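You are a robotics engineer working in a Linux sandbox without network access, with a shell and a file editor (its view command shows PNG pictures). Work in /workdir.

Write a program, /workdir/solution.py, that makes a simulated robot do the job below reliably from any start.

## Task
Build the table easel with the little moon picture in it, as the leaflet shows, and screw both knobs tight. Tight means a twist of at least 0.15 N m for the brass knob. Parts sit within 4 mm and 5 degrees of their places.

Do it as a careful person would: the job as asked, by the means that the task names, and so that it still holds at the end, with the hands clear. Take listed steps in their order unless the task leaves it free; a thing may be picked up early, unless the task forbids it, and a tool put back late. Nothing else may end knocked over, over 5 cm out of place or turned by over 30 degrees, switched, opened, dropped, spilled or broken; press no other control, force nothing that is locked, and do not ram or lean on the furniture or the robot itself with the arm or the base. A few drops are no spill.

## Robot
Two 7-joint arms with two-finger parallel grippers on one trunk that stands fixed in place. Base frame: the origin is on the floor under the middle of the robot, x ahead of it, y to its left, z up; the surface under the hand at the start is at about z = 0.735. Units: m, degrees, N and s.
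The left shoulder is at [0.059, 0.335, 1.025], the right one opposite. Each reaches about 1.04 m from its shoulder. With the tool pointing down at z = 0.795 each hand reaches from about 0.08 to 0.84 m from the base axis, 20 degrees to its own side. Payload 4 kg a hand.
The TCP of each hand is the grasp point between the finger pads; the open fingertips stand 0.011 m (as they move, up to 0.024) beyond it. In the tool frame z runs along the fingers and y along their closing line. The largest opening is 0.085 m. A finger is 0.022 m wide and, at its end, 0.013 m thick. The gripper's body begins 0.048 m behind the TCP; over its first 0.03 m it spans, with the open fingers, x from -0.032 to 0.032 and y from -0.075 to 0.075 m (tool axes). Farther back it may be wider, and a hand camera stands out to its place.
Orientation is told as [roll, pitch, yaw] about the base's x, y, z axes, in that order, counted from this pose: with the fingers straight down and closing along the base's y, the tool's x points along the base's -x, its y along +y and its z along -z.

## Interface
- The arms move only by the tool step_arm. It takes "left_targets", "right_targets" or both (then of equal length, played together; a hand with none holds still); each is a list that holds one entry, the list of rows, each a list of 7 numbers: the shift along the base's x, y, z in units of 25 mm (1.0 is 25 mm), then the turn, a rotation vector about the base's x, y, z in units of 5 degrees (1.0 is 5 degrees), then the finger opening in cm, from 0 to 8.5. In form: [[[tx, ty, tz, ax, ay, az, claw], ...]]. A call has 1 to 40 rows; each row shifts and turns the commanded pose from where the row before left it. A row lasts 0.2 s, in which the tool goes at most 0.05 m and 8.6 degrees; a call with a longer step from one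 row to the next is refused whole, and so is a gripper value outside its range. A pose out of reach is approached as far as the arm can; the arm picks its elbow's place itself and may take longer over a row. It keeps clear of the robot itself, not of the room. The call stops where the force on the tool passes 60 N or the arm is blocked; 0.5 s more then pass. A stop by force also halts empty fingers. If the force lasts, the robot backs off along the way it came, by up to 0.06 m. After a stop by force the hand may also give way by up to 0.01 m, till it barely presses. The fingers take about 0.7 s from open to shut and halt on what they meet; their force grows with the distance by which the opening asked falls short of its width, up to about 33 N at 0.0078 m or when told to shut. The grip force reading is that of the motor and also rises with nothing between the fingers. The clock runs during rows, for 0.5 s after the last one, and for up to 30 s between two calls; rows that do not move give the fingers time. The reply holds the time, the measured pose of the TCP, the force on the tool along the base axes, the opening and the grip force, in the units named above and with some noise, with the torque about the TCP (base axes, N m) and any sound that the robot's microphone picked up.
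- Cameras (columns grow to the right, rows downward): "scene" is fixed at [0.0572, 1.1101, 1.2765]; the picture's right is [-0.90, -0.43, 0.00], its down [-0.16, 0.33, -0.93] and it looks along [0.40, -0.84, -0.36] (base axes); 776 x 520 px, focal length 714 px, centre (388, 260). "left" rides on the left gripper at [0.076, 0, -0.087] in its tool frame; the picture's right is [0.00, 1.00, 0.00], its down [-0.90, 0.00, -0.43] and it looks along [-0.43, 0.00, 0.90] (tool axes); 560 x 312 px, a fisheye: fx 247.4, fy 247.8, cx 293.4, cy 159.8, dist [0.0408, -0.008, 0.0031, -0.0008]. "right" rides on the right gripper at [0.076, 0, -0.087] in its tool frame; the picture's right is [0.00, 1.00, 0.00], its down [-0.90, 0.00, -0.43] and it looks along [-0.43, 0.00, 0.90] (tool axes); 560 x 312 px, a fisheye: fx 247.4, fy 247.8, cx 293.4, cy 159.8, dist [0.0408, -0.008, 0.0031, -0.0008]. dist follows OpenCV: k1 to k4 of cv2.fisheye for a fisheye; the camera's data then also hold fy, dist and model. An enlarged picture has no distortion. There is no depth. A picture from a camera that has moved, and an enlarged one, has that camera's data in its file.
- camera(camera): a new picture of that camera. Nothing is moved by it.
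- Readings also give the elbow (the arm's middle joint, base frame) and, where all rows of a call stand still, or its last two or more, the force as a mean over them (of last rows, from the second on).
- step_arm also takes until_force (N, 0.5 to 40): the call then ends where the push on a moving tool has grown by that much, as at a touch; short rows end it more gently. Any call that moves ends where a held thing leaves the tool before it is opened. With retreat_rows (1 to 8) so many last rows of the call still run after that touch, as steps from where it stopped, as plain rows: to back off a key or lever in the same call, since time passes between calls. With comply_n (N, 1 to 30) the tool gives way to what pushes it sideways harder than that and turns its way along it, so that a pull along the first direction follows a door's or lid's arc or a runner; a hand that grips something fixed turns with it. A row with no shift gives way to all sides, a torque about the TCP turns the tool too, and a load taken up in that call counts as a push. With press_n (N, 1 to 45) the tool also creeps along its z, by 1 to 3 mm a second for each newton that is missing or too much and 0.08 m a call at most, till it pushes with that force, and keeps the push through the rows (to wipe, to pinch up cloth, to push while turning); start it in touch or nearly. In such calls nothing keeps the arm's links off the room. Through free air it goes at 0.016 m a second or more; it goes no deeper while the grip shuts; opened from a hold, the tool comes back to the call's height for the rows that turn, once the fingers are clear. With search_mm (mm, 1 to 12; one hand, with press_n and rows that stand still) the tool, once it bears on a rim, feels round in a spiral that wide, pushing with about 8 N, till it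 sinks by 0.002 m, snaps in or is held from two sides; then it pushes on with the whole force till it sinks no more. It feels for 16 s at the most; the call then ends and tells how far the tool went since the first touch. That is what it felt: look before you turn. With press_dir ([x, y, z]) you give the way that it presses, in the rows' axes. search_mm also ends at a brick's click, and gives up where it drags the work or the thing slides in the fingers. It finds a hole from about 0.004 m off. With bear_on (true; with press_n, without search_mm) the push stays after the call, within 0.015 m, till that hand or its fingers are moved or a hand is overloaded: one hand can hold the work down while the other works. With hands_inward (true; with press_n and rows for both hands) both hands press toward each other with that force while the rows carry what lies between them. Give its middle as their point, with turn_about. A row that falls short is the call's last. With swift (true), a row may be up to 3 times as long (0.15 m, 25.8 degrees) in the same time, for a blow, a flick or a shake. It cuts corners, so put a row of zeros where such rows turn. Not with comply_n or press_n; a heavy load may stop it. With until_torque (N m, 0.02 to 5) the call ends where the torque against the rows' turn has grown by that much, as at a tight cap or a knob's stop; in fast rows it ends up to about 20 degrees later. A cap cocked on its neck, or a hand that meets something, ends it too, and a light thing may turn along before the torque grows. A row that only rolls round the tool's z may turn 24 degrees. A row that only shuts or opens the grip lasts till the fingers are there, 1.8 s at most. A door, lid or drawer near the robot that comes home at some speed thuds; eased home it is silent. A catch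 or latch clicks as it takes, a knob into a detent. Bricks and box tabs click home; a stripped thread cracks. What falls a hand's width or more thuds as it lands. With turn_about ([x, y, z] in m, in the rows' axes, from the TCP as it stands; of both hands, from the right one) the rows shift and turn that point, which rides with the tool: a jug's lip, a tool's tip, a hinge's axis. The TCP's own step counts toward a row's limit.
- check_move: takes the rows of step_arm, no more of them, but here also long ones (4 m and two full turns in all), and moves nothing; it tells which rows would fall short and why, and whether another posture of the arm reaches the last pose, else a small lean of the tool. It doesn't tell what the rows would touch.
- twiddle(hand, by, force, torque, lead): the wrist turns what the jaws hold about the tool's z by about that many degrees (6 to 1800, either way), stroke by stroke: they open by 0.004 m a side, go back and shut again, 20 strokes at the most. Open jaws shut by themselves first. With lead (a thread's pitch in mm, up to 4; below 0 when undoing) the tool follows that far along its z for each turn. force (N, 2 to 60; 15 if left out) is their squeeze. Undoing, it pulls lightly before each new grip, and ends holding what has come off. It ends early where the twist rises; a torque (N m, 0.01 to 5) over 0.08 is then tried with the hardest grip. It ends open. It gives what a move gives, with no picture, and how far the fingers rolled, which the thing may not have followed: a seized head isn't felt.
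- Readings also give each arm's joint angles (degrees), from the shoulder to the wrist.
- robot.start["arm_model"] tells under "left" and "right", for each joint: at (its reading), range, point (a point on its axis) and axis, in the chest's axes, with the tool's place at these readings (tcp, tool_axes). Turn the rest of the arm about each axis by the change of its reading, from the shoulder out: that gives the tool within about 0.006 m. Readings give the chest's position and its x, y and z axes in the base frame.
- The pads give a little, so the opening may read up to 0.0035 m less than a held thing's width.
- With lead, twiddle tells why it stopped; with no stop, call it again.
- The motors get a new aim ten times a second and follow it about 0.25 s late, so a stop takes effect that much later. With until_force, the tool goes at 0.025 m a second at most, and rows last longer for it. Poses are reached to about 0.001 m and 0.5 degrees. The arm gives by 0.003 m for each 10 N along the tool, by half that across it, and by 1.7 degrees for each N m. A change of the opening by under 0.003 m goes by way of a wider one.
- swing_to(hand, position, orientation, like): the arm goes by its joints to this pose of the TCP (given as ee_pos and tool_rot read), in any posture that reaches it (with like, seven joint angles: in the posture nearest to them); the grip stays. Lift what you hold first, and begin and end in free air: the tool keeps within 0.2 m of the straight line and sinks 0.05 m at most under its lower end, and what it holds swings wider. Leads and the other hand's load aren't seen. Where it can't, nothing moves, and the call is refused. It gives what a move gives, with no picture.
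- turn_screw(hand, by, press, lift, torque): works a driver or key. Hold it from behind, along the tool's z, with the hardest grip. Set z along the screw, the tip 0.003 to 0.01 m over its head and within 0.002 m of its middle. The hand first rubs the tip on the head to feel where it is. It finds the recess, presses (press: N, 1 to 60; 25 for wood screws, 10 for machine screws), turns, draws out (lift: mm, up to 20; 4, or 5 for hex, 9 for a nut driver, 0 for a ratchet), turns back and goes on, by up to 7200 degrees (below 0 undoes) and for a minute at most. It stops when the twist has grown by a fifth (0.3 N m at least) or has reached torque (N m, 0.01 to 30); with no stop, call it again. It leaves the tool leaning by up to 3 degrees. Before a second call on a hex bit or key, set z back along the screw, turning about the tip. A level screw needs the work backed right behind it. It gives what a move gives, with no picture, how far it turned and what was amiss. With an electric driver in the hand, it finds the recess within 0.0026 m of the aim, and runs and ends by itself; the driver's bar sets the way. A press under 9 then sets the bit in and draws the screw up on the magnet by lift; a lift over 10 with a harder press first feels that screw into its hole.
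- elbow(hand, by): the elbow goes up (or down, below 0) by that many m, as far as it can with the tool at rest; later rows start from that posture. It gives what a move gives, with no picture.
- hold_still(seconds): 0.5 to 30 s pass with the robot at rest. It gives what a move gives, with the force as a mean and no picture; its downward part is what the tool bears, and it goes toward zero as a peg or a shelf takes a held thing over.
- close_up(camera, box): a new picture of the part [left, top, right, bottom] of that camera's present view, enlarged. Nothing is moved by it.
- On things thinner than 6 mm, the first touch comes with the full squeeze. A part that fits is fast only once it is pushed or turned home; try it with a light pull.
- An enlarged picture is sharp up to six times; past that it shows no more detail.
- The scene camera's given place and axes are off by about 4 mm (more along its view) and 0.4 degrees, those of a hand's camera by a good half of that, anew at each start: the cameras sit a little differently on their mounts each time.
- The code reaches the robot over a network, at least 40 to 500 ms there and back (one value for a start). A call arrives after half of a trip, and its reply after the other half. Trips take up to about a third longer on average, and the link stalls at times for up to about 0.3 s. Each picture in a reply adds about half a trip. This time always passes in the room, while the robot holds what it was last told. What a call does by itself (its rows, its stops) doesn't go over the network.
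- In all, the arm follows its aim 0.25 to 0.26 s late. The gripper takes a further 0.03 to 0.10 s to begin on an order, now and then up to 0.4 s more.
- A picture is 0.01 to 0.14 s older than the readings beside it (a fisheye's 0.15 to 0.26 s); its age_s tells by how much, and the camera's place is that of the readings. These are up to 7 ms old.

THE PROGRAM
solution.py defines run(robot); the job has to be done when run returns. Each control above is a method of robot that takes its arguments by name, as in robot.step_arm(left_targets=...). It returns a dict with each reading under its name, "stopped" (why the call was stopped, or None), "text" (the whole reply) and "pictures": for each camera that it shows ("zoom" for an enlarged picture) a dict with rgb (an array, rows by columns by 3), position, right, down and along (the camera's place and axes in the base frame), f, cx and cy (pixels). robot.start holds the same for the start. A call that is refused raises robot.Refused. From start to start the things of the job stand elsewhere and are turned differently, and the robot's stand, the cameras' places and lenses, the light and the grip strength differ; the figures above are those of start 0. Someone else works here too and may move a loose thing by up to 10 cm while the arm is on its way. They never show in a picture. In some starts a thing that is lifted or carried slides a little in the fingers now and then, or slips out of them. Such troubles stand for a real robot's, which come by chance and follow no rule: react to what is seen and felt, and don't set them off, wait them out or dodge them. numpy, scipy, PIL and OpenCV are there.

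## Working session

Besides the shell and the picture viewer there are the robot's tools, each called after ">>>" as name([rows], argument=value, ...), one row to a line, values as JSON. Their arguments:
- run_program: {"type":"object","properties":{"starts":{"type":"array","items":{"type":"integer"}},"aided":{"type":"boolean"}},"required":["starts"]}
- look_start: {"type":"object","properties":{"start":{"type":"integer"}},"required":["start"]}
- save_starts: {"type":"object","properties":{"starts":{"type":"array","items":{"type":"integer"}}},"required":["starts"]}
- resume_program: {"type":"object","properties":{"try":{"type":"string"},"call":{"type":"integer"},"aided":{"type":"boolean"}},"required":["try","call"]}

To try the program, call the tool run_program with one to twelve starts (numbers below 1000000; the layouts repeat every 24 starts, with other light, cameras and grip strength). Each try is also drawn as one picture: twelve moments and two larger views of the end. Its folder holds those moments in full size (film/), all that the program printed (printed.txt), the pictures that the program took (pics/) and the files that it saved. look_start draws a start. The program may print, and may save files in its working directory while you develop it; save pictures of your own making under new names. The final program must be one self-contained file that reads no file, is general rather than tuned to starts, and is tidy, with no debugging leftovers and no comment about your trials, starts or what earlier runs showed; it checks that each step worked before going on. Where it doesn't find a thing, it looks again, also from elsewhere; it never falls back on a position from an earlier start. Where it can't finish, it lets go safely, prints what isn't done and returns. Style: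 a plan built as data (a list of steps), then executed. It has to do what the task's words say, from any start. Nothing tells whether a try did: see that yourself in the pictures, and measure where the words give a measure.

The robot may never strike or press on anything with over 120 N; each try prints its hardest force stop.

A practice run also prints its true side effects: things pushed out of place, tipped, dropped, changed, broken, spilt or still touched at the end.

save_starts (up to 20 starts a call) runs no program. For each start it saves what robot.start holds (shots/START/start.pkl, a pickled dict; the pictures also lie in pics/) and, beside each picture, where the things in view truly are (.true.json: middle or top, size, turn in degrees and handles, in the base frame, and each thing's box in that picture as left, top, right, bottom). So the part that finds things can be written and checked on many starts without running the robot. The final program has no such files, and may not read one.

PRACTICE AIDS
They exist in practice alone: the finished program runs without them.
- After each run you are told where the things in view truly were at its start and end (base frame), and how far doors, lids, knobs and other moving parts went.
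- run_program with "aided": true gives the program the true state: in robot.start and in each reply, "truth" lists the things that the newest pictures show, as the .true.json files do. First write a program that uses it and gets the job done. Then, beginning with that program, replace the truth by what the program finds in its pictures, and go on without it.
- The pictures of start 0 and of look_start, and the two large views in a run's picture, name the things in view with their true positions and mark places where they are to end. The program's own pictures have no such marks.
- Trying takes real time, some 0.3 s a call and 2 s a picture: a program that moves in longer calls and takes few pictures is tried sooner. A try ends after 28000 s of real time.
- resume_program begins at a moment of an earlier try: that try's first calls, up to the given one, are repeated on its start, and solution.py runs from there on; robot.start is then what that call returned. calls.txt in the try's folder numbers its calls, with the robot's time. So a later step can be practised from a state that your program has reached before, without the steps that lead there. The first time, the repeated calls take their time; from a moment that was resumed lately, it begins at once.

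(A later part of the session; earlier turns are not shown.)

```bash
cd /workdir; sed -n 236,300p runs/044_start21/trace.txt | cut -c1-260 | grep -v "close_up\|look_around"; cat src/20_shapes.py
```

```text
== 4 put in the second mast call 154 cpu50
155 t312.3 step_arm   L n9 p[497.3, 330.9, 1068.1] r[9.2, 19.3, -177.5] F[0.1, -0.1, 0.5] T[0.0, 0.02, -0.03] w32.4   <mount/review/park/travel/drive>
156 t313.8 step_arm   L n1 p[497.5, 330.9, 1067.9] r[9.2, 19.2, -177.5] F[0.8, -0.7, -0.2] T[0.01, 0.01, -0.02] w85.3   <mount/review/park/set_claw/drive>
   refit base 0.82 (563.2 79.7 735.0 | -0.0 -0.0 90.1) moved (0.2 0.0 -0.0 | -0.0 0.0 -0.1) [0.84, 0.78]
   anyhow mast [157, 158] ('(536.5 128.1 742.5 | 1.5 28.3 89.8)', 0, np.False_, [0.69, 0.0]) cpu5
   anyhow mast [160, 162, 164] ('(526.2 250.5 740.7 | 92.7 88.4 94.5)', 0, np.True_, [0.44, 0.87, 0.0]) cpu3
   anyhow mast [166, 169, 173] ('(526.5 250.2 742.4 | -123.1 89.2 -121.4)', 0, np.True_, [0.79, 0.9, 0.82]) cpu3
   refit mast 0.84 (526.5 250.1 742.0 | -147.8 90.0 -145.9) moved (-0.0 -0.1 0.0 | -0.2 0.0 -0.0) [0.8, 0.84, 0.81]
174 t363.8 step_arm   L n7 p[497.5, 330.7, 1068.0] r[9.0, 19.9, -177.5] F[-0.1, 0.7, 1.1] T[-0.01, 0.01, 0.02] w85.3   <mount/review/park/travel/drive>
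   MOVE mast left grip (-18.9 0.0 85.0 | 180.0 -90.0 0.0) from (526.5 250.1 742.0 | -147.8 90.0 -145.9) to (531.4 202.3 742.0 | -46.9 90.0 0.0) SHIFT
175 t367.0 step_arm   L n6 p[589.6, 253.3, 908.6] r[-0.1, 1.3, 180.0] F[0.0, 0.3, 0.0] T[-0.01, -0.03, 0.0] w85.3   <pick_up/pick_up/aim/travel/drive>
   refit mast 0.8 (525.1 249.9 742.0 | -145.4 90.0 -143.5) moved (0.0 -0.1 -1.5 | -0.1 -0.0 -0.0) [0.76]
177 t368.9 step_arm   L n4 p[611.6, 253.5, 820.1] r[-0.1, 0.0, -178.0] F[0.4, -0.8, 0.2] T[-0.04, -0.01, 0.01] w85.3   <pick_up/pick_up/go/travel/drive>
   refit mast 0.96 (525.1 250.3 742.0 | -145.1 90.0 -143.1) moved (-0.0 0.3 0.0 | 0.0 0.0 -0.0) [0.95]
179 t370.7 step_arm   L n1 p[611.5, 253.5, 820.6] r[-0.1, 0.1, -178.0] F[-0.1, -0.1, 0.2] T[-0.02, -0.02, 0.01] w31.8   <carry/pick_up/pick_up/set_claw/drive>
180 t372.0 step_arm   L n3 p[609.9, 253.8, 795.4] r[-0.1, 0.0, -178.0] F[0.2, -0.2, -0.2] T[0.01, 0.0, 0.0] w31.8   <carry/pick_up/pick_up/settle/drive>
181 t374.1 step_arm {'until_force': 6}  L n7 p[609.5, 253.1, 760.3] r[-0.1, 0.0, -178.0] F[-0.2, 0.2, 0.4] T[0.0, 0.01, -0.01] w31.8   <carry/pick_up/pick_up/feel/drive>
182 t375.2 step_arm   L n1 p[609.5, 253.1, 760.6] r[-0.1, 0.0, -178.0] F[-0.4, -0.4, -0.7] T[0.0, -0.01, 0.01] w14.0   <carry/pick_up/pick_up/set_claw/drive>
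184 t376.8 step_arm   L n2 p[609.7, 253.4, 772.7] r[-0.1, 0.0, -178.0] F[-1.0, 0.4, -1.0] T[0.01, -0.02, -0.04] w14.0   <mount/carry/pick_up/pick_up/drive>
185 t379.7 step_arm   L n11 p[589.4, 264.0, 772.6] r[0.1, -0.1, -133.3] F[0.6, -0.6, -0.6] T[0.01, -0.02, 0.0] w14.0   <carry/set_down/go/travel/drive>
   refit mast 0.86 (531.3 202.7 754.5 | -155.2 89.8 -108.5) moved (-0.4 0.3 0.0 | 0.1 0.1 -0.0) [0.8]
187 t381.1 step_arm {'until_force': 3}  L n2 p[589.1, 264.3, 764.3] r[0.1, -0.1, -133.3] F[0.2, -0.2, 0.8] T[-0.01, 0.03, -0.01] w14.0   <mount/carry/set_down/feel/drive>
188 t383.2 step_arm {'until_force': 2}  L n8 p[589.3, 264.5, 760.8] r[0.1, 0.0, -133.3] F[0.2, -0.7, 0.1] T[0.04, 0.02, 0.03] w14.0 STOP[row 7 (left hand): touch]  <mount/carry/set_down/feel/drive>
189 t384.1 step_arm   L n1 p[589.4, 264.5, 760.8] r[0.1, 0.0, -133.3] F[0.2, -0.4, 0.1] T[-0.02, -0.04, 0.0] w14.0   <carry/set_down/release/open_and_leave/drive>
190 t385.6 step_arm   L n1 p[589.4, 264.5, 760.8] r[0.1, 0.0, -133.3] F[0.0, -0.4, 0.1] T[0.01, 0.0, -0.02] w32.1   <set_down/release/open_and_leave/set_claw/drive>
191 t387.6 step_arm   L n6 p[589.0, 264.6, 820.9] r[0.1, 0.0, -133.3] F[1.0, -0.9, 0.2] T[-0.03, -0.01, 0.0] w32.1   <carry/set_down/release/open_and_leave/drive>
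      base (563.2 79.7 735.0 | -0.0 -0.0 90.1)  
      picture (709.6 355.9 743.0 | -0.0 -0.0 -69.0)  
      picture holder (709.1 355.8 735.0 | 0.0 0.0 -68.9)  
      ledge (563.0 -36.3 735.0 | 0.0 0.0 6.3)  
      top bar (577.3 -161.0 735.0 | 0.0 -0.0 9.2)  
      mast (569.5 29.7 750.0 | 10.7 0.0 -89.9) placed 
      mast (531.4 202.3 742.0 | -46.9 90.0 0.0)  
      knob (482.0 100.6 735.0 | -0.0 0.0 -0.2)  
      knob (717.7 150.1 735.0 | -0.0 0.0 -2.8)  
== 4 put in the second mast call 191 cpu65
192 t389.9 step_arm   L n8 p[497.6, 331.5, 1068.9] r[8.8, 19.8, -177.4] F[0.3, 0.9, 0.4] T[-0.02, 0.01, 0.01] w32.1   <mount/review/park/travel/drive>
193 t391.2 step_arm   L n1 p[497.8, 331.4, 1068.7] r[8.9, 19.7, -177.4] F[0.5, -0.5, -0.5] T[0.01, 0.0, 0.0] w85.4   <mount/review/park/set_claw/drive>
   MOVE mast left grip (-21.3 0.0 103.1 | 180.0 65.0 180.0) from (531.4 202.3 742.0 | -46.9 90.0 0.0) to (569.2 129.7 750.0 | 10.0 0.0 -89.9) mount
196 t396.5 step_arm   L n17 p[604.8, 290.6, 908.8] r[0.0, 1.7, 60.2] F[0.2, -0.1, -0.1] T[0.02, 0.02, -0.01] w85.4   <pick_up/pick_up/aim/travel/drive>
   refit mast 0.88 (532.0 204.6 742.0 | -168.2 90.0 -121.7) moved (0.0 1.1 2.1 | 0.4 0.0 -0.0) [0.84]
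# ---------------------------------------------------------------- the parts and their edges

GRAZING = 0.12
SEAT = shift(z=0.0495) @ spin(X, -10)
MAST_X = (-0.05, 0.05)
MAST_LENGTH = 0.158
STUD_LENGTH = 0.022
SOCKET_DEPTH = 0.035
PLATE = 0.012
ALL_ROUND = range(0, 360, 30)


def edge(a, b, one, other, rounding=0.0, count=None):
    """Samples along an edge: point, tangent, the normals of both faces, and (rounding, 0, 0)."""
    count = count or max(2, round(np.sqrt(np.linalg.norm(b - a) / MM)))
    return np.array([[a + (b - a) * (k + 1) / (count + 1), unit(b - a), one, other, rounding * X]
                     for k in range(count)])


def box_edges(boxes, rounding=0.0):
    """The outer edges of a set of boxes."""
    found = []
    for pose, half in zip(boxes.poses, boxes.halves):
        for k, s, t in itertools.product(range(3), (-1, 1), (-1, 1)):
            along, one, other = np.roll(pose[:3, :3].T, -k, axis=0)
            length, out, up = np.roll(half, -k)
            middle = pose[:3, 3] + s * out * one + t * up * other
            found.append(edge(middle - length * along, middle + length * along, s * one, t * other, rounding * MM))
    found = np.concatenate(found)
    aside = 0.3 * MM * (found[:, 2] - found[:, 3])
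    return found[~(boxes.contain(found[:, 0] + aside) | boxes.contain(found[:, 0] - aside))]


def figure(pose, corners, count=None):
    """The rim of a hole or a painted figure in the xy plane of a pose; corners in mm."""
    points, normal = apply(pose, np.c_[corners, np.zeros(len(corners))] * MM), pose[:3, 2]
    return np.concatenate([edge(a, b, normal, normal, count=count) for a, b in zip(points, np.roll(points, 1, 0))])


def square(pose, side):
    return figure(pose, np.array([(-1, -1), (1, -1), (1, 1), (-1, 1)]) * side / 2)


def circle(pose, radius, count=16):
    angles = np.arange(count) * 2 * np.pi / count
    return figure(pose, np.c_[np.cos(angles), np.sin(angles)] * radius / np.cos(np.pi / count), 1)


def turned(rings, count=48):
    """Samples on a smooth round surface; a ring is (radius, height, tilt of its normal)."""
    found = []
    for (radius, height, tilt), angle in itertools.product(rings, np.arange(count) * 2 * np.pi / count):
        outward = np.array([np.cos(angle), np.sin(angle), 0])
        normal = outward * np.cos(np.radians(tilt)) + Z * np.sin(np.radians(tilt))
        found.append([(radius * outward + height * Z) * MM, 0 * X, normal, normal, 0 * X])
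    return np.array(found)


def pale_wood(hue, saturation, brightness):
    return ((hue > 20) & (hue < 80) & (saturation > 0.13)) | (brightness > 1.3)


def dark_wood(hue, saturation, brightness):
    return (hue < 32) & (saturation > 0.13)


def brass(hue, saturation, brightness):
    return (hue > 32) & (hue < 60) & (saturation > 0.5)


class Shape:
    """A rigid thing: its boxes, edges and colour, and its broad piece that shows from above.

    `rests` are the ways it can lie, each with the number of quarter turns that bring it to the first, its
    usual one. After any of the `spins` about its z it looks the same.
    """

    def __init__(self, name, boxes, edges, colour=None, rests=((0, np.eye(4)),), spins=(0,), inset=0.9):
        self.name, self.boxes, self.edges = name, boxes, np.concatenate(edges)
        self.colour, self.rests, self.spins = colour, rests, spins
        self.rest, self.top = rests[0][1], (self, np.eye(4))
        self.inner = boxes.grown(-inset * MM)
        self.core = (self.inner.corners()[0] + self.inner.poses[0, :3, 3]) / 2
        self.middle, self.lengthwise = self.core.mean(0), np.eye(3)[boxes.halves[0].argmax()]

    def laid(self, pose):
        """The nearest way to rest on the table: its number of quarter turns, and the pose."""
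        turns, rest = max(((turns, rest @ spin(Z, angle)) for turns, rest in self.rests for angle in self.spins),
                          key=lambda way: way[1][2, :3] @ pose[2, :3] - 0.01 * abs(TABLE_Z + way[1][2, 3] - pose[2, 3]))
        level = pose @ about(self.middle, tipping(rest[2, :3], pose[2, :3]))
        return turns, shift(z=TABLE_Z + rest[2, 3] - level[2, 3]) @ level

    def near(self, a, b, metres, degrees):
        """Whether two poses of the thing are about the same."""
        turn = tilt_between(a[:3, 2], b[:3, 2]) if len(self.spins) > 1 else angle_between(a, b)
        return turn < degrees and np.linalg.norm(apply(a, self.middle) - apply(b, self.middle)) < metres

    def lies_flat(self, pose):
        return self.near(pose, self.laid(pose)[1], 2 * MM, 4)

    def carrying(self, riders):
        """This shape with others fixed to it, each given with its pose in this one's frame."""
        whole = copy.copy(self)
        for shape, pose in riders:
            edges = shape.edges.copy()
            edges[:, :4] = edges[:, :4] @ pose[:3, :3].T
            edges[:, 0] += pose[:3, 3]
            whole.edges = np.concatenate([whole.edges, edges])
            whole.boxes, whole.inner = whole.boxes + shape.boxes.at(pose), whole.inner + shape.inner.at(pose)
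            if shape.boxes.halves[0, 0] > 0.05 and pose[2, 3] > whole.top[1][2, 3]:
                whole.top = shape, pose
        return whole

    def outline(self, eye):
        """Points and tangents of the edges that show from an eye, in the thing's own frame."""
        points, tangents, one, other, rounding = self.edges.transpose(1, 0, 2)
        sight = unit(eye - points)
        facing = np.array([(one * sight).sum(1), (other * sight).sum(1)])
        smooth = ~tangents.any(1)
        shown = np.where(smooth, np.abs(facing[0] - 0.02) < 0.07, facing.max(0) > GRAZING)
        tangents = np.where(smooth[:, None], unit(np.cross(one, sight)), tangents)
        rim = unit(np.cross(tangents, sight))
        rim *= np.sign((rim * (one + other)).sum(1, keepdims=True))
        bulge = np.where(facing.min(0)[:, None] < GRAZING, rim, unit(one + other))
        points = points + rounding[:, :1] * (bulge - one - other)
        shown[shown] = ~self.inner.hide(points[shown], eye)
        return points[shown], tangents[shown]


def resting(boxes, *ways):
    """Rests on the table, from their numbers of quarter turns and their orientations."""
    return [(turns, shift(z=-boxes.at(turn).corners()[..., 2].min()) @ turn) for turns, turn in ways]


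def slat_rests(boxes, overturned):
    """A slat is righted by way of standing it on one end."""
    return resting(boxes, (0, np.eye(4)), (2, spin(X, overturned)), (2, spin(X, 90)), (2, spin(X, -90)),
                   (1, spin(Y, 90)), (1, spin(Y, -90)))


def base_shape():
    block = Boxes.spans((-75, 75, -17, 17, -40, 0)).at(SEAT)
    feet = Boxes.spans((-79, -53, -49, 81, 0, 11), (53, 79, -49, 81, 0, 11))
    bevels = box_edges(feet, 2.2)
    sockets = [square(SEAT @ shift(x), 14.4) for x in MAST_X]
    return Shape('base', block + feet, [box_edges(block), bevels[bevels[:, 0, 2] > MM], *sockets], pale_wood)


def mast_shape():
    wood, stud = Boxes.spans((-7, 7, -7, 7, 0, 158)), Boxes.spans((-2.5, 2.5, -2.5, 2.5, 158, 180))
    edges = box_edges(wood, 2.0)
    edges[edges[:, 1, 2] != 0, 4] = 0
    thread = turned([(3, height, 0) for height in range(161, 175, 3)])
    return Shape('mast', wood + stud, [edges, thread], pale_wood, resting(wood, (0, spin(Y, 90))), (0, 90, 180, 270))


def ledge_shape():
    boxes = Boxes.spans((-85, 85, -29, 14, 0, 12), (-85, 85, -29, -24, 12, 18))
    holes = [square(shift(x, 0, PLATE), 15.2) for x in MAST_X]
    return Shape('ledge', boxes, [box_edges(boxes), *holes], dark_wood, slat_rests(boxes, 189))


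def bar_shape():
    boxes = Boxes.spans((-70, 70, -29, 14, 6, 18), (-70, 70, -29, -24, 0, 6), (-70, 70, 9, 14, 0, 6))
    holes = [circle(shift(x, 0, 0.018), 4) for x in MAST_X]
    return Shape('top bar', boxes, [box_edges(boxes), *holes], pale_wood, slat_rests(boxes, 180))


def picture_shape(thickness=15.0, moon_radii=(11.9, 16.4)):
    boxes = Boxes.spans((-75, 75, -thickness / 2, thickness / 2, 0, 110))
    moon = [circle(shift(-0.042, -0.0075, 0.0812) @ spin(X, 90), radius) for radius in moon_radii]
    return Shape('picture', boxes, [box_edges(boxes), *moon], rests=[(0, shift(z=0.008))] + resting(
        boxes, (0, np.eye(4)), (1, spin(X, -90)), (1, spin(X, 90))))


def holder_shape():
    boxes = Boxes.spans((-40, 40, -35, 35, 0, 8), (-40, 40, -18, -9, 8, 30), (-40, 40, 9, 18, 8, 30))
    return Shape('picture holder', boxes, [box_edges(boxes)])


def knob_shape():
    side = [(12.6, height, 0) for height in (2, 5, 8, 11)] + [(12.6, 12, tilt) for tilt in range(7, 36, 7)]
    dome = [(16.2 * np.cos(a), 1.8 + 16.2 * np.sin(a), np.degrees(a)) for a in np.radians(range(39, 86, 7))]
    foot, shoulder = circle(np.eye(4), 12.6, 24), circle(shift(z=0.012), 12.6, 24)
    foot[:, 2], foot[:, 3] = unit(foot[:, 0]), -Z
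    shoulder[:, 2] = shoulder[:, 3] = foot[:, 2]
    rests = (0, np.eye(4)), (1, shift(z=0.0128) @ spin(Y, 90)), (2, shift(z=0.018) @ spin(Y, 180))
    return Shape('knob', Boxes.spans((-12, 12, -12, 12, 0, 18)), [turned(side + dome), foot, shoulder], brass,
                 rests, ALL_ROUND, inset=3.5)


def leaflet_shape():
    face = spin(X, -29.5) @ spin(X, 90)
    boxes = Boxes.spans((-210, 210, 0, 302, -5, 0)).at(face) + Boxes.spans(
        (-210, 210, 150, 193, 0, 262), (-210, 210, 100, 150, 0, 170), (-210, 210, 50, 100, 0, 82))
    panels = [figure(face, [(x, y), (x + 101, y), (x + 101, y + 132), (x, y + 132)], 4)
              for x in (-202, -101, 0, 101) for y in (9, 141)]
    border = figure(face, [(-210, 0), (210, 0), (210, 302), (-210, 302)], 20)
    return Shape('leaflet', boxes, [border, *panels])


def table_shape():
    """The table's top, from its front edge on, with the wall and the window sill behind it."""
    boxes = Boxes.spans((0, 440, -900, 1200, -60, 0), (440, 600, -900, 1200, -60, 1200),
                        (372, 440, -900, 1200, 108, 146))
    return Shape('table', boxes, [edge(-0.4 * Y, 0.5 * Y, Z, -X, count=90)])


BASE, MAST, LEDGE, BAR = base_shape(), mast_shape(), ledge_shape(), bar_shape()
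PICTURE, HOLDER, KNOB = picture_shape(), holder_shape(), knob_shape()
LEAFLET, TABLE = leaflet_shape(), table_shape()
```

```bash
cd /workdir; cat src/30_arms.py src/40_workplace.py
```

```text
# ---------------------------------------------------------------- arms

DOWN = frame(axes=np.diag([-1.0, 1.0, -1.0]))
HAND_CAMERA = frame((0.076, 0, -0.087), np.array([Y, unit(np.array([-0.9026, 0, -0.4306])),
                                                  unit(np.array([-0.4306, 0, 0.9026]))]).T)
SIGHT_LINE = 11.5
OPEN = 0.085
WRIST_BACK = 0.31
UPPER_ARM, FOREARM = 0.421, 0.314
ARM_REACH = 0.727
MOST_DROOP, LEAST_DROOP = 28, 15
GIVE = np.array([0.15, 0.15, 0.3]) * MM
EASY_JOINTS = np.array([(-100, 100), (-35, 90), (-100, 100), (4, 136), (-145, 145), (18, 114), (-168, 168)])
WIDE_JOINTS = np.array([(-120, 120), (-50, 105), (-120, 120), (4, 141), (-160, 160), (9, 115), (-171, 171)])
EASY_POSTURE = np.array([0.0, 5.0, 5.0, 100.0, -10.0, 55.0, 10.0])
HAND_BODY = Boxes.spans((-31, 31, -42, 42, -100, -47), (-20, 20, -74, 74, -96, -31),
                        (-37, 37, -37, 37, -240, -100), (-44, 44, -44, 44, -355, -240),
                        (-53, -28, -15, 15, -121, -82), (30, 78, -48, 48, -169, -139))
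CAMERA_BODY = Boxes.spans((62, 101, -15, 15, -116, -81), (30, 70, -8, 8, -126, -100))


def fingertip(width):
    """How far the fingertips stand beyond the TCP at this opening."""
    return np.interp(width, (0, 0.014, 0.028, 0.043, 0.06, 0.075, 0.085),
                     (0.024, 0.0239, 0.0231, 0.0215, 0.0185, 0.0145, 0.011))


def finger_boxes(width):
    half, tip = width / 2 / MM, fingertip(width) / MM
    return Boxes.join(Boxes.spans((-11, 11, side * half, side * (half + 13), tip - 39, tip),
                                  (-14, 14, side * (half + 1), side * (half + 31), tip - 54, tip - 39),
                                  (-19, 19, side * min(half, 20), side * (half + 14), -60, tip - 50))
                      for side in (-1, 1))


def hand_boxes(width):
    return (HAND_BODY + CAMERA_BODY).grown(2 * MM) + finger_boxes(width)


def viewpoint(target, away, azimuth, lean, yaw):
    """The tool's pose at which its camera looks at a point, leaning from straight down toward an azimuth."""
    sight = spin(Z, azimuth) @ spin(Y, -lean) @ spin(Z, yaw - azimuth)
    axes = (sight @ spin(Y, SIGHT_LINE) @ DOWN)[:3, :3]
    return frame(target + away * sight[:3, 2] - axes @ HAND_CAMERA[:3, 3], axes)


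def swing_twist(pose):
    """Split a tool's orientation into its lean from straight down and its turn about itself."""
    axis = cross(-Z, pose[:3, 2])
    swing = unit(axis) * np.arctan2(np.linalg.norm(axis), -pose[2, 2])
    return swing, heading(-rodrigues(-swing) @ pose[:3, 0])


def glide(start, end, long_way=False, step=0.04, angle=8.0):
    """The poses, one row apart, of a straight move; the hand may turn the long way round."""
    (swing0, twist0), (swing1, twist1) = swing_twist(start), swing_twist(end)
    twist = wrap(twist1 - twist0)
    if long_way:
        twist -= np.copysign(360.0, twist)

    def pose_at(t):
        axes = rodrigues(swing0 + t * (swing1 - swing0)) @ (spin(Z, twist0 + t * twist) @ DOWN)[:3, :3]
        return frame(start[:3, 3] + t * (end[:3, 3] - start[:3, 3]), axes)

    rate = max(angle_between(pose_at(t), pose_at(t + 0.02)) for t in (0.0, 0.49, 0.98)) / 0.02
    count = int(np.ceil(max(distance(start, end) / step, rate / angle, 1)))
    return [pose_at(k / count) for k in range(1, count + 1)]


def trunk_gap(pose):
    """How far the wrist keeps from the robot's trunk with the tool at this pose."""
    x, y, _ = apply(pose, -WRIST_BACK * Z)
    return max(x - 0.035, abs(y) - 0.2)


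class Arm:
    """One arm: its readings, and a model that tells how it will follow a path."""

    def __init__(self, name, start):
        self.name = name
        self.side = 1 if name == 'left' else -1
        model = start['arm_model'][name]
        chest = frame(start['chest position'], np.array(start['chest axes']).T)
        self.zero = np.array(model['at'])
        self.limits = np.array(model['range']) + (2, -2)
        self.points = apply(chest, model['point'])
        self.axes = unit(np.array(model['axis']) @ chest[:3, :3].T)
        self.tool = chest @ frame(model['tcp'], Rotation.from_matrix(np.array(model['tool_axes']).T).as_matrix())
        self.screws = np.zeros((7, 4, 4))
        self.screws[:, :3, :3] = cross(np.eye(3), self.axes[:, None])
        self.screws[:, :3, 3] = cross(self.points, self.axes)
        self.shoulder = self.points[1]
        self.claw, self.mount, self.park, self.missed = OPEN, np.zeros(6), None, []
        self.posture, self.stance, self.bounds = EASY_POSTURE, 0.0, EASY_JOINTS
        self.read(start)
        self.aim, self.samples = self.pose, 1

    def read(self, reply):
        axes = Rotation.from_euler('xyz', reply[f'{self.name}_tool_rot'], degrees=True).as_matrix()
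        self.pose = frame(reply[f'{self.name}_ee_pos'], axes) @ DOWN
        self.joints = np.array(reply[f'{self.name}_joint angles'], float)
        self.width = reply[f'{self.name}_gripper_width']
        self.force = np.array(reply[f'{self.name}_ft_force'], float)
        self.torque = np.array(reply[f'{self.name}_wrist_torque'], float)

    @property
    def wrist(self):
        """The angle of the last joint, counted about the tool's z."""
        return self.joints[6] * np.sign(self.axes[6] @ self.tool[:3, 2])

    def arrived(self, aim):
        """Keep track of the commanded pose, around which the tool comes to rest a little at random."""
        load = self.force @ self.pose[:3, :3] * (np.linalg.norm(self.force) > 2.5)
        unloaded = self.pose @ shift(*-GIVE * load)
        if aim is None or distance(aim, unloaded) > 3 * MM or angle_between(aim, unloaded) > 1.5:
            self.aim, self.samples = unloaded, 1
        else:
            self.samples = min(self.samples + 1, 4)
            turn = rotation_vector(unloaded @ inverse(aim)) * (angle_between(aim, self.aim) > 0.01)
            self.aim = frame(aim[:3, 3] + (unloaded - aim)[:3, 3] / self.samples,
                             rodrigues(turn / self.samples) @ aim[:3, :3])

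    def forward(self, joints):
        """The tool's pose, and each joint's axis and place."""
        angles = np.radians(joints - self.zero)[:, None, None]
        turns = np.eye(4) + np.sin(angles) * self.screws + (1 - np.cos(angles)) * (self.screws @ self.screws)
        chain = np.array(list(itertools.accumulate(turns, np.matmul)))
        axes, points = ((chain[:, :3, :3] @ part[..., None])[..., 0] for part in (self.axes, self.points))
        return chain[-1] @ self.tool, axes, points + chain[:, :3, 3]

    def step(self, joints, goal, spare=0.0):
        """The least change of the joints that takes the tool to a pose nearby, plus a swing of the elbow."""
        for share in (0.5, 1.0, 1.0):
            pose, axes, points = self.forward(joints)
            error = np.r_[goal[:3, 3] - pose[:3, 3], cv2.Rodrigues(goal[:3, :3] @ pose[:3, :3].T)[0].ravel()]
            jacobian = np.hstack([cross(axes, pose[:3, 3] - points), axes]).T
            joints = joints + spare + np.degrees(np.linalg.solve(jacobian @ jacobian.T + 1e-4 * np.eye(6),
                                                                 error * share) @ jacobian)
            spare = 0.0
        return joints

    def droop(self, joints):
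        """How far the elbow is turned from its highest place about the line from shoulder to wrist."""
        points = self.forward(joints)[2]
        along, elbow = unit(points[5] - self.shoulder), points[3] - self.shoulder
        level = unit(cross(along, Z))
        return heading((elbow @ cross(level, along), elbow @ level))

    def has_sunk(self, joints):
        """Whether the elbow is to be raised; it is not while the arm works in a stance with a low elbow."""
        return not self.stance and abs(self.droop(joints)) > MOST_DROOP

    def lifted(self, joints):
        """The joint angles after the elbow has been raised with the tool at rest."""
        goal = self.forward(joints)[0]
        for _ in range(20):
            _, axes, points = self.forward(joints)
            spare = 8 * np.linalg.svd(np.hstack([cross(axes, goal[:3, 3] - points), axes]).T)[2][-1]
            joints = self.step(joints, goal, min(spare, -spare, key=lambda way: abs(self.droop(joints + way))))
            if abs(self.droop(joints)) < LEAST_DROOP:
                break
        return joints

    def follow(self, joints, path, limits):
        """The joint angles along a path, or None where the arm would not get through it within the limits."""
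        track = []
        for goal in path:
            before, joints = joints, self.step(joints, goal)
            if min(self.slack(goal), trunk_gap(goal)) < 0 or np.abs(joints - before).max() > 35:
                return None
            if self.has_sunk(joints):
                joints = self.lifted(joints)
            if ((joints < np.minimum(limits[:, 0], before)) | (joints > np.maximum(limits[:, 1], before))).any():
                return None
            track.append(joints)
        return track

    def bends(self, pose):
        """The sizes of the last four joint angles at a pose within reach, in the arm's present stance."""
        tool = pose[:3, 2]
        reach = pose[:3, 3] - WRIST_BACK * tool - self.shoulder
        length = np.linalg.norm(reach)
        level = rodrigues(np.radians(self.stance) * reach / length) @ unit(cross(Z, reach))
        at_elbow = np.arccos(np.clip((length ** 2 - UPPER_ARM ** 2 - FOREARM ** 2) / (2 * UPPER_ARM * FOREARM), -1, 1))
        at_wrist = np.arctan2(UPPER_ARM * np.sin(at_elbow), FOREARM + UPPER_ARM * np.cos(at_elbow))
        forearm = rodrigues(level * at_wrist) @ reach / length
        hinge = unit(cross(forearm, tool))
        return np.abs([np.degrees(at_elbow), heading((hinge @ level, -tool @ level)),
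                       np.degrees(np.arccos(np.clip(forearm @ tool, -1, 1))),
                       heading((-hinge @ pose[:3, 1], -hinge @ pose[:3, 0]))])

    def strain(self, pose):
        """A cost for poses near the ends of the joints' ranges or of the reach, and for those that it has missed."""
        slack = self.slack(pose)
        if slack < 0.004 or trunk_gap(pose) < 0.015:
            return np.inf
        bends = self.bends(pose)
        spare = np.minimum(bends - self.bounds[3:, 0], self.bounds[3:, 1] - bends)
        misses = sum(distance(pose, other) < 0.04 and angle_between(pose, other) < 20 for other in self.missed)
        if spare.min() < 2 or misses > 1:
            return np.inf
        return 0.004 / (slack + 0.01) + (1.5 / (spare[1:] + 3)).sum() + 0.15 * (1 + pose[2, 2]) + 2 * misses

    def slack(self, pose):
        """How much farther from the shoulder the wrist could go than it is at this pose."""
        return ARM_REACH - np.linalg.norm(pose[:3, 3] - WRIST_BACK * pose[:3, 2] - self.shoulder)

    def within_reach(self, pose):
        """The pose, drawn toward the shoulder if it is out of reach."""
        inward = unit((self.shoulder - pose[:3, 3] + WRIST_BACK * pose[:3, 2]) * (1, 1, 0))
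        return shift(*inward * 1.5 * max(0.0, 0.01 - self.slack(pose))) @ pose

    def link_boxes(self, joints):
        points = self.forward(joints)[2]
        poses, halves = [], []
        for a, b in ((points[1], points[3]), (points[3], points[5])):
            along = unit(b - a)
            across = unit(cross(along, Z + 0.01 * X))
            poses.append(frame((a + b) / 2, np.array([across, cross(along, across), along]).T))
            halves.append((0.046, 0.046, np.linalg.norm(b - a) / 2 + 0.04))
        return Boxes(poses, halves)

    def boxes(self):
        return hand_boxes(self.width).at(self.pose) + self.link_boxes(self.joints)

    def rows(self, path):
        """The rows of step_arm that lead from the commanded pose along a path."""
        rows = []
        for before, after in zip([self.aim, *path], path):
            move = (after[:3, 3] - before[:3, 3]) / 0.025
            turn = np.degrees(rotation_vector(after @ inverse(before))) / 5
            rows.append([float(v) for v in (*move, *turn, self.claw * 100)])
        return rows


# ---------------------------------------------------------------- the workplace

WIDE = [143, 0, 443, 200]
MARGIN = 0.012


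class Part:
    """A part of the job. Its pose is kept relative to what carries it: a hand, a part, or nothing."""

    def __init__(self, shape, pose, carrier=None):
        self.shape, self.place, self.origin, self.lost, self.finished = shape, None, None, False, False
        self.put(pose, carrier)

    def put(self, pose, carrier):
        self.carrier, self.local = carrier, inverse(carrier.pose) @ pose if carrier else pose

    @property
    def pose(self):
        return self.carrier.pose @ self.local if self.carrier else self.local

    @pose.setter
    def pose(self, pose):
        self.put(pose, self.carrier)

    @property
    def middle(self):
        return apply(self.pose, self.shape.middle)

    def boxes(self):
        return self.shape.boxes.at(self.pose)

    @contextmanager
    def supposed_at(self, pose):
        """Plan as if the part were at another pose."""
        real, self.pose = self.pose, pose
        try:
            yield
        finally:
            self.pose = real

    def rides(self, thing):
        return thing in (self, self.carrier) or (isinstance(self.carrier, Part) and self.carrier.rides(thing))


class Workplace:
    """The robot, and what it knows of the table and the parts."""

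    def __init__(self, robot):
        self.robot = robot
        self.arms = [Arm(name, robot.start) for name in ('left', 'right')]
        self.parts, self.views, self.gripped, self.holder_home = [], [], {}, None
        self.edge, self.leaflet, self.room = None, Boxes(), Boxes.spans((130, 1000, -900, 900, 0, 900))

    # What is where.

    def all(self, shape):
        return [part for part in self.parts if part.shape is shape]

    def one(self, shape):
        return self.all(shape)[0]

    def loose(self):
        """The parts that lie about on the table and could be set aside."""
        return [part for part in self.parts if part.carrier is None and part.shape not in (BASE, PICTURE)]

    @contextmanager
    def without(self, parts):
        """Plan as if these parts were not there."""
        everything = self.parts
        self.parts = [part for part in everything if not any(map(part.rides, parts))]
        try:
            yield
        finally:
            self.parts = everything

    def held(self, arm):
        return next((part for part in self.parts if part.carrier is arm), None)

    def arm_at(self, y):
        return self.arms[0 if y >= 0 else 1]

    def other(self, arm):
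        return self.arms[arm is self.arms[0]]

    def solids(self, *without):
        """The boxes of the parts, but for the given things and all that they carry."""
        return Boxes.join(part.boxes() for part in self.parts if not any(map(part.rides, without)))

    def load(self, thing):
        """The boxes of all the parts that move with a hand or a part, in its own frame."""
        return Boxes.join(part.boxes() for part in self.parts if part.rides(thing)).at(inverse(thing.pose))

    def obstacles(self, arm, *without):
        return self.room + self.other(arm).boxes() + self.solids(arm, *without)

    def mounted(self, part):
        return [other for other in self.parts if other.carrier is part and other.place is not None]

    def whole(self, part):
        """A part as it shows: with all that is mounted on it, or as thin as the fingers squeeze it."""
        if part.shape is PICTURE and part.carrier in self.arms:
            return picture_shape(part.carrier.width / MM, moon_radii=())
        riders = [(other.shape, other.local) for other in self.mounted(part)]
        return part.shape.carrying(riders) if riders else part.shape

    def screens(self, part):
        """What may hide a part from a camera."""
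        return Boxes.join(other.shape.inner.at(other.pose) for other in self.parts
                          if other not in (part, *self.mounted(part)) and not other.lost) + self.leaflet

    def on_table(self, boxes):
        return boxes.corners()[..., 0].min() > self.edge + 0.012

    @property
    def area(self):
        return (self.edge - 0.01, self.edge + 0.44), (-0.66, 0.66)

    # Moving.

    def order(self, mover, control, aim=None, **arguments):
        """Call a control that moves an arm, take in the readings and notice what has left the fingers."""
        try:
            reply = getattr(self.robot, control)(**arguments)
        except self.robot.Refused as refusal:
            raise Trouble(f'the robot refused: {refusal}') from refusal
        for arm in self.arms:
            arm.read(reply)
        mover.arrived(None if reply['stopped'] else aim)
        for arm, width in list(self.gripped.items()):
            if arm.width < max(width - 3.5 * MM, width / 2) or 'left the tool' in (reply['stopped'] or ''):
                part = self.let_go(arm)
                part.pose, part.lost = part.origin[0], True
                self.set_claw(arm, min(OPEN, width + 0.008))
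                raise Trouble(f'the {part.shape.name} slipped out of the fingers')
        return reply

    def let_go(self, arm, carrier=None):
        part = self.held(arm)
        part.put(part.pose, carrier)
        self.gripped.pop(arm, None)
        return part

    def drive(self, arm, path, rest=1, **options):
        """Follow a path; returns why the arm was stopped, if it was."""
        path = path + path[-1:] * rest
        for leg in (path[k:k + 40] for k in range(0, len(path), 40)):
            aim = None if {'press_n', 'comply_n'} & set(options) else leg[-1]
            reply = self.order(arm, 'step_arm', aim, **{f'{arm.name}_targets': [arm.rows(leg)]}, **options)
            if reply['stopped']:
                return reply['stopped']
        return None

    def set_claw(self, arm, opening):
        if abs(opening - arm.claw) > 3 * MM:
            arm.claw = opening
            self.drive(arm, [arm.aim], rest=0)

    def settle(self, arm, goal, pace=0.015):
        """Go straight to a pose nearby, and again if the tool has come to rest too far from it."""
        for _ in range(4):
            if self.drive(arm, glide(arm.aim, goal, step=pace, angle=4)):
                raise Trouble(f'the {arm.name} arm was stopped')
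            if distance(arm.pose, goal) < 1.2 * MM and angle_between(arm.pose, goal) < 0.45:
                break

    def feel(self, arm, goal, force, pace=0.005):
        """Shift toward a pose, without turning, till the push grows by `force`; returns the way that is left."""
        start, end = arm.aim[:3, 3], goal[:3, 3]
        path = np.linspace(start, end, 2 + int(np.linalg.norm(end - start) / pace))[1:]
        stopped = self.drive(arm, [frame(point, arm.aim[:3, :3]) for point in path], rest=0, until_force=force)
        return (end - arm.pose[:3, 3]) @ unit(end - start) if stopped else 0.0

    def go(self, arm, goal):
        """Go to a pose by a clear way."""
        found = self.way(arm, goal)
        if found is None:
            raise Trouble(f'the {arm.name} arm has no clear way')
        self.travel(arm, found[0])

    def way(self, arm, goal):
        moving, obstacles = hand_boxes(arm.width) + self.load(arm), self.obstacles(arm)
        return route(arm, arm.aim, arm.joints, goal, moving, obstacles) or detour(arm, goal, moving, obstacles)

    def travel(self, arm, path):
        """Follow a free path, raising the elbow wherever it has sunk."""
        while path:
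            track = itertools.accumulate(path, arm.step, initial=arm.joints)
            count = next((k for k, joints in enumerate(track) if k and arm.has_sunk(joints)), None)
            leg, path = path[:count], path[count or len(path):]
            if self.drive(arm, leg) or distance(arm.pose, leg[-1]) > 0.012:
                arm.missed.append((leg + path)[-1])
                raise Trouble(f'the {arm.name} arm did not get through')
            if count:
                self.order(arm, 'elbow', arm.aim, hand=arm.name, by=0.4)

    def rise(self, arm, height):
        """Draw a hand straight up to a height, gently, whatever the posture of its arm."""
        if height > arm.pose[2, 3]:
            self.feel(arm, arm.within_reach(shift(z=height - arm.pose[2, 3]) @ arm.pose), 8)
        if arm.pose[2, 3] < height - 0.04:
            raise Trouble(f'the {arm.name} arm cannot get clear')

    def park(self, arm):
        """Bring an empty hand to its place over the table, in the arm's usual posture."""
        def parked():
            return distance(arm.pose, arm.park) < 0.01 and angle_between(arm.pose, arm.park) < 3

        if not parked():
            found = self.way(arm, arm.park)
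            if found:
                self.travel(arm, found[0])
            else:
                self.rise(arm, arm.park[2, 3] + 0.04)
        self.set_claw(arm, OPEN)
        arm.stance, arm.bounds = 0.0, EASY_JOINTS
        if not parked() or np.abs(arm.joints - arm.posture).max() > 30:
            turn = Rotation.from_matrix((arm.park @ DOWN)[:3, :3]).as_euler('xyz', degrees=True)
            self.order(arm, 'swing_to', hand=arm.name, position=arm.park[:3, 3].tolist(), orientation=turn.tolist(),
                       like=EASY_POSTURE.tolist())
            arm.posture = arm.joints

    def lower_elbow(self, arm):
        """Take the other stance, in which the wrist can reach poses that it cannot with the elbow high."""
        self.order(arm, 'elbow', arm.aim, hand=arm.name, by=-0.07)
        arm.stance = arm.droop(arm.joints)

    # Seeing.

    def picture(self, arm, subjects=()):
        """An enlarged picture of these parts, or a wide one."""
        box = WIDE
        if subjects:
            lens = self.robot.start['pictures'][arm.name]
            rays = unit(apply(inverse(arm.pose @ HAND_CAMERA), self.corners(subjects)))
            pixels = lens['f'] * unit(rays[:, :2]) * np.arccos(rays[:, 2:]) + (lens['cx'], lens['cy'])
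            middle = ((pixels.max(0) + pixels.min(0)) / 2).clip((190, 45), (400, 265))
            half = (np.ptp(pixels, axis=0) / 2).clip(45, 150)
            box = np.r_[middle - half, middle + half].clip(0, (560, 312, 560, 312)).astype(int).tolist()
        own, other = (HAND_BODY + finger_boxes(arm.width)).at(arm.pose), self.other(arm)
        blockers = own + (HAND_BODY + CAMERA_BODY + finger_boxes(other.width)).at(other.pose)
        zoom = self.robot.close_up(camera=arm.name, box=box)['pictures']['zoom']
        return View(zoom, arm.mount, blockers + other.link_boxes(other.joints))

    def corners(self, parts):
        return Boxes.join(self.whole(part).boxes.at(part.pose) for part in parts).grown(0.012).corners().reshape(-1, 3)

    def aim(self, arm, subjects, away, leans, merit=lambda sight: 0.0, like=None, keep_off=Boxes(), aside=-0.1):
        """Bring a camera to where it sees the parts well, if there is such a place; `merit` rates a line of sight."""
        corners = self.corners(subjects)
        target, like = (corners.max(0) + corners.min(0)) / 2, arm.pose if like is None else like
        in_between = self.other(arm).boxes() + self.room.at(shift(z=-0.008))
        shapes = [(self.whole(part), part.pose, self.screens(part) + in_between) for part in subjects]
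        obstacles, options = self.obstacles(arm) + keep_off, []
        for lean, azimuth in itertools.product(leans, range(0, 360, 20)):
            eye = (viewpoint(target, away, azimuth, lean, 0) @ HAND_CAMERA)[:3, 3]
            seen = [1 - screen.hide(apply(pose, shape.outline(apply(inverse(pose), eye))[0]), eye).mean()
                    for shape, pose, screen in shapes]
            worth = seen[0] + np.mean(seen) + merit(unit(target - eye))
            for yaw, more in itertools.product(range(0, 360, 30), (0, 0.07)):
                pose = viewpoint(target, away + more, azimuth, lean, yaw)
                if arm.side * (apply(pose, -WRIST_BACK * Z) - target)[1] > aside:
                    options.append((angle_between(pose, like) / 400 + arm.strain(pose) + 5 * more - worth, pose))
        hand = hand_boxes(OPEN)
        clear = (pose for cost, pose in sorted(options, key=lambda option: option[0])
                 if cost < np.inf and hand.at(pose).gap(obstacles) > 0.025)
        found = first(route(arm, arm.aim, arm.joints, pose, hand, obstacles) for pose in itertools.islice(clear, 60))
        if found:
            self.set_claw(arm, OPEN)
            self.travel(arm, found[0])

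    def refit(self, part, views, spread=ON_TABLE, pivot=None, nudges=(np.eye(4),), windows=COARSE):
        """Correct a part's pose from the views; returns the share of its edges found, 0 if it is not about there."""
        pivot = frame(part.middle) if pivot is None else pivot
        shape, screens, tolerance = self.whole(part), self.screens(part), 1.5 if self.mounted(part) else 0.8
        guesses = [pivot @ nudge @ inverse(pivot) @ part.pose for nudge in nudges]
        pose = best_fit(shape, guesses, views, screens, tolerance, spread=spread, pivot=pivot, windows=windows)
        if pose is None:
            return 0.0
        part.pose = pose
        return support(shape, pose, views, screens, tolerance)[1]


# ---------------------------------------------------------------- planning

def rehearse(arm, joints, path, moving, obstacles, margin, limits=None):
    """The joint angles at the end of a path, or None if the arm would not get through it clear."""
    for pose in path:
        if moving.at(pose).gap(obstacles, 0.02) < (margin if distance(pose, path[0]) < 0.04 else max(margin, -MM)):
            return None
    track = arm.follow(joints, path, arm.bounds if limits is None else limits)
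    if track is None or any(arm.link_boxes(step).gap(obstacles, 0.02) < 0.005 for step in track[::-2]):
        return None
    return track[-1]


def margin_between(start, goal, moving, obstacles):
    """The clearance to keep on the way: the usual one, unless one end of the way has less."""
    return min(MARGIN, *(moving.at(pose).gap(obstacles) - MM for pose in (start, goal)))


def route(arm, start, joints, goal, moving, obstacles):
    """A plain, clear path from one pose to another, with the joint angles at its end, or None."""
    def raised(pose, height):
        return arm.within_reach(shift(z=max(0.0, height - pose[2, 3])) @ pose)

    def upright(pose):
        return arm.within_reach(frame(pose[:3, 3], (spin(Z, swing_twist(pose)[1]) @ DOWN)[:3, :3]))

    if moving.at(goal).gap(obstacles) < 0 or arm.slack(goal) < 0:
        return None
    margin, top = margin_between(start, goal, moving, obstacles), max(start[2, 3], goal[2, 3])
    ways = [[goal]] + [[raised(start, top + more), raised(goal, top + more), goal] for more in (0, 0.022, 0.06, 0.12)]
    for height in (max(top + 0.05, 0.95), 1.1):
        up, over = raised(start, height), raised(goal, height)
        ways.append([up, upright(up), upright(over), over, goal])
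    for long_way, way in itertools.product((False, True), ways):
        path = []
        for a, b in zip([start, *way], way):
            if distance(a, b) > MM or angle_between(a, b) > 0.5 or b is goal:
                path += path[-1:] + glide(a, b, long_way and abs(wrap(swing_twist(a)[1] - swing_twist(b)[1])) > 1)
        end = rehearse(arm, joints, path, moving, obstacles, margin)
        if end is not None:
            return path, end
    return None


def detour(arm, goal, moving, obstacles, tries=500):
    """A clear path by way of random poses, using the joints' whole range; or None."""
    if moving.at(goal).gap(obstacles) < 0 or arm.slack(goal) < 0:
        return None
    dice, margin = np.random.default_rng(0), margin_between(arm.aim, goal, moving, obstacles)
    reached = [([arm.aim], arm.joints)]
    for _ in range(tries):
        path, joints = reached[int(len(reached) * dice.random() ** 2)]
        swing, twist = swing_twist(path[-1])
        axes = rodrigues(swing * dice.random() ** 0.5) @ (spin(Z, twist + dice.normal(0, 50)) @ DOWN)[:3, :3]
        around = (path[-1] if dice.random() < 0.7 else goal)[:3, 3]
        leg = glide(path[-1], frame(around + dice.normal((0, 0.02 * arm.side, 0.06), 0.06), axes))
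        joints = rehearse(arm, joints, leg, moving, obstacles, margin, arm.limits)
        if joints is not None:
            reached.append((path + leg + leg[-1:], joints))
            for long_way in (False, True):
                rest = glide(leg[-1], goal, long_way)
                end = rehearse(arm, joints, rest, moving, obstacles, margin, arm.limits)
                if end is not None:
                    return reached[-1][0][1:] + rest, end
    return None
```

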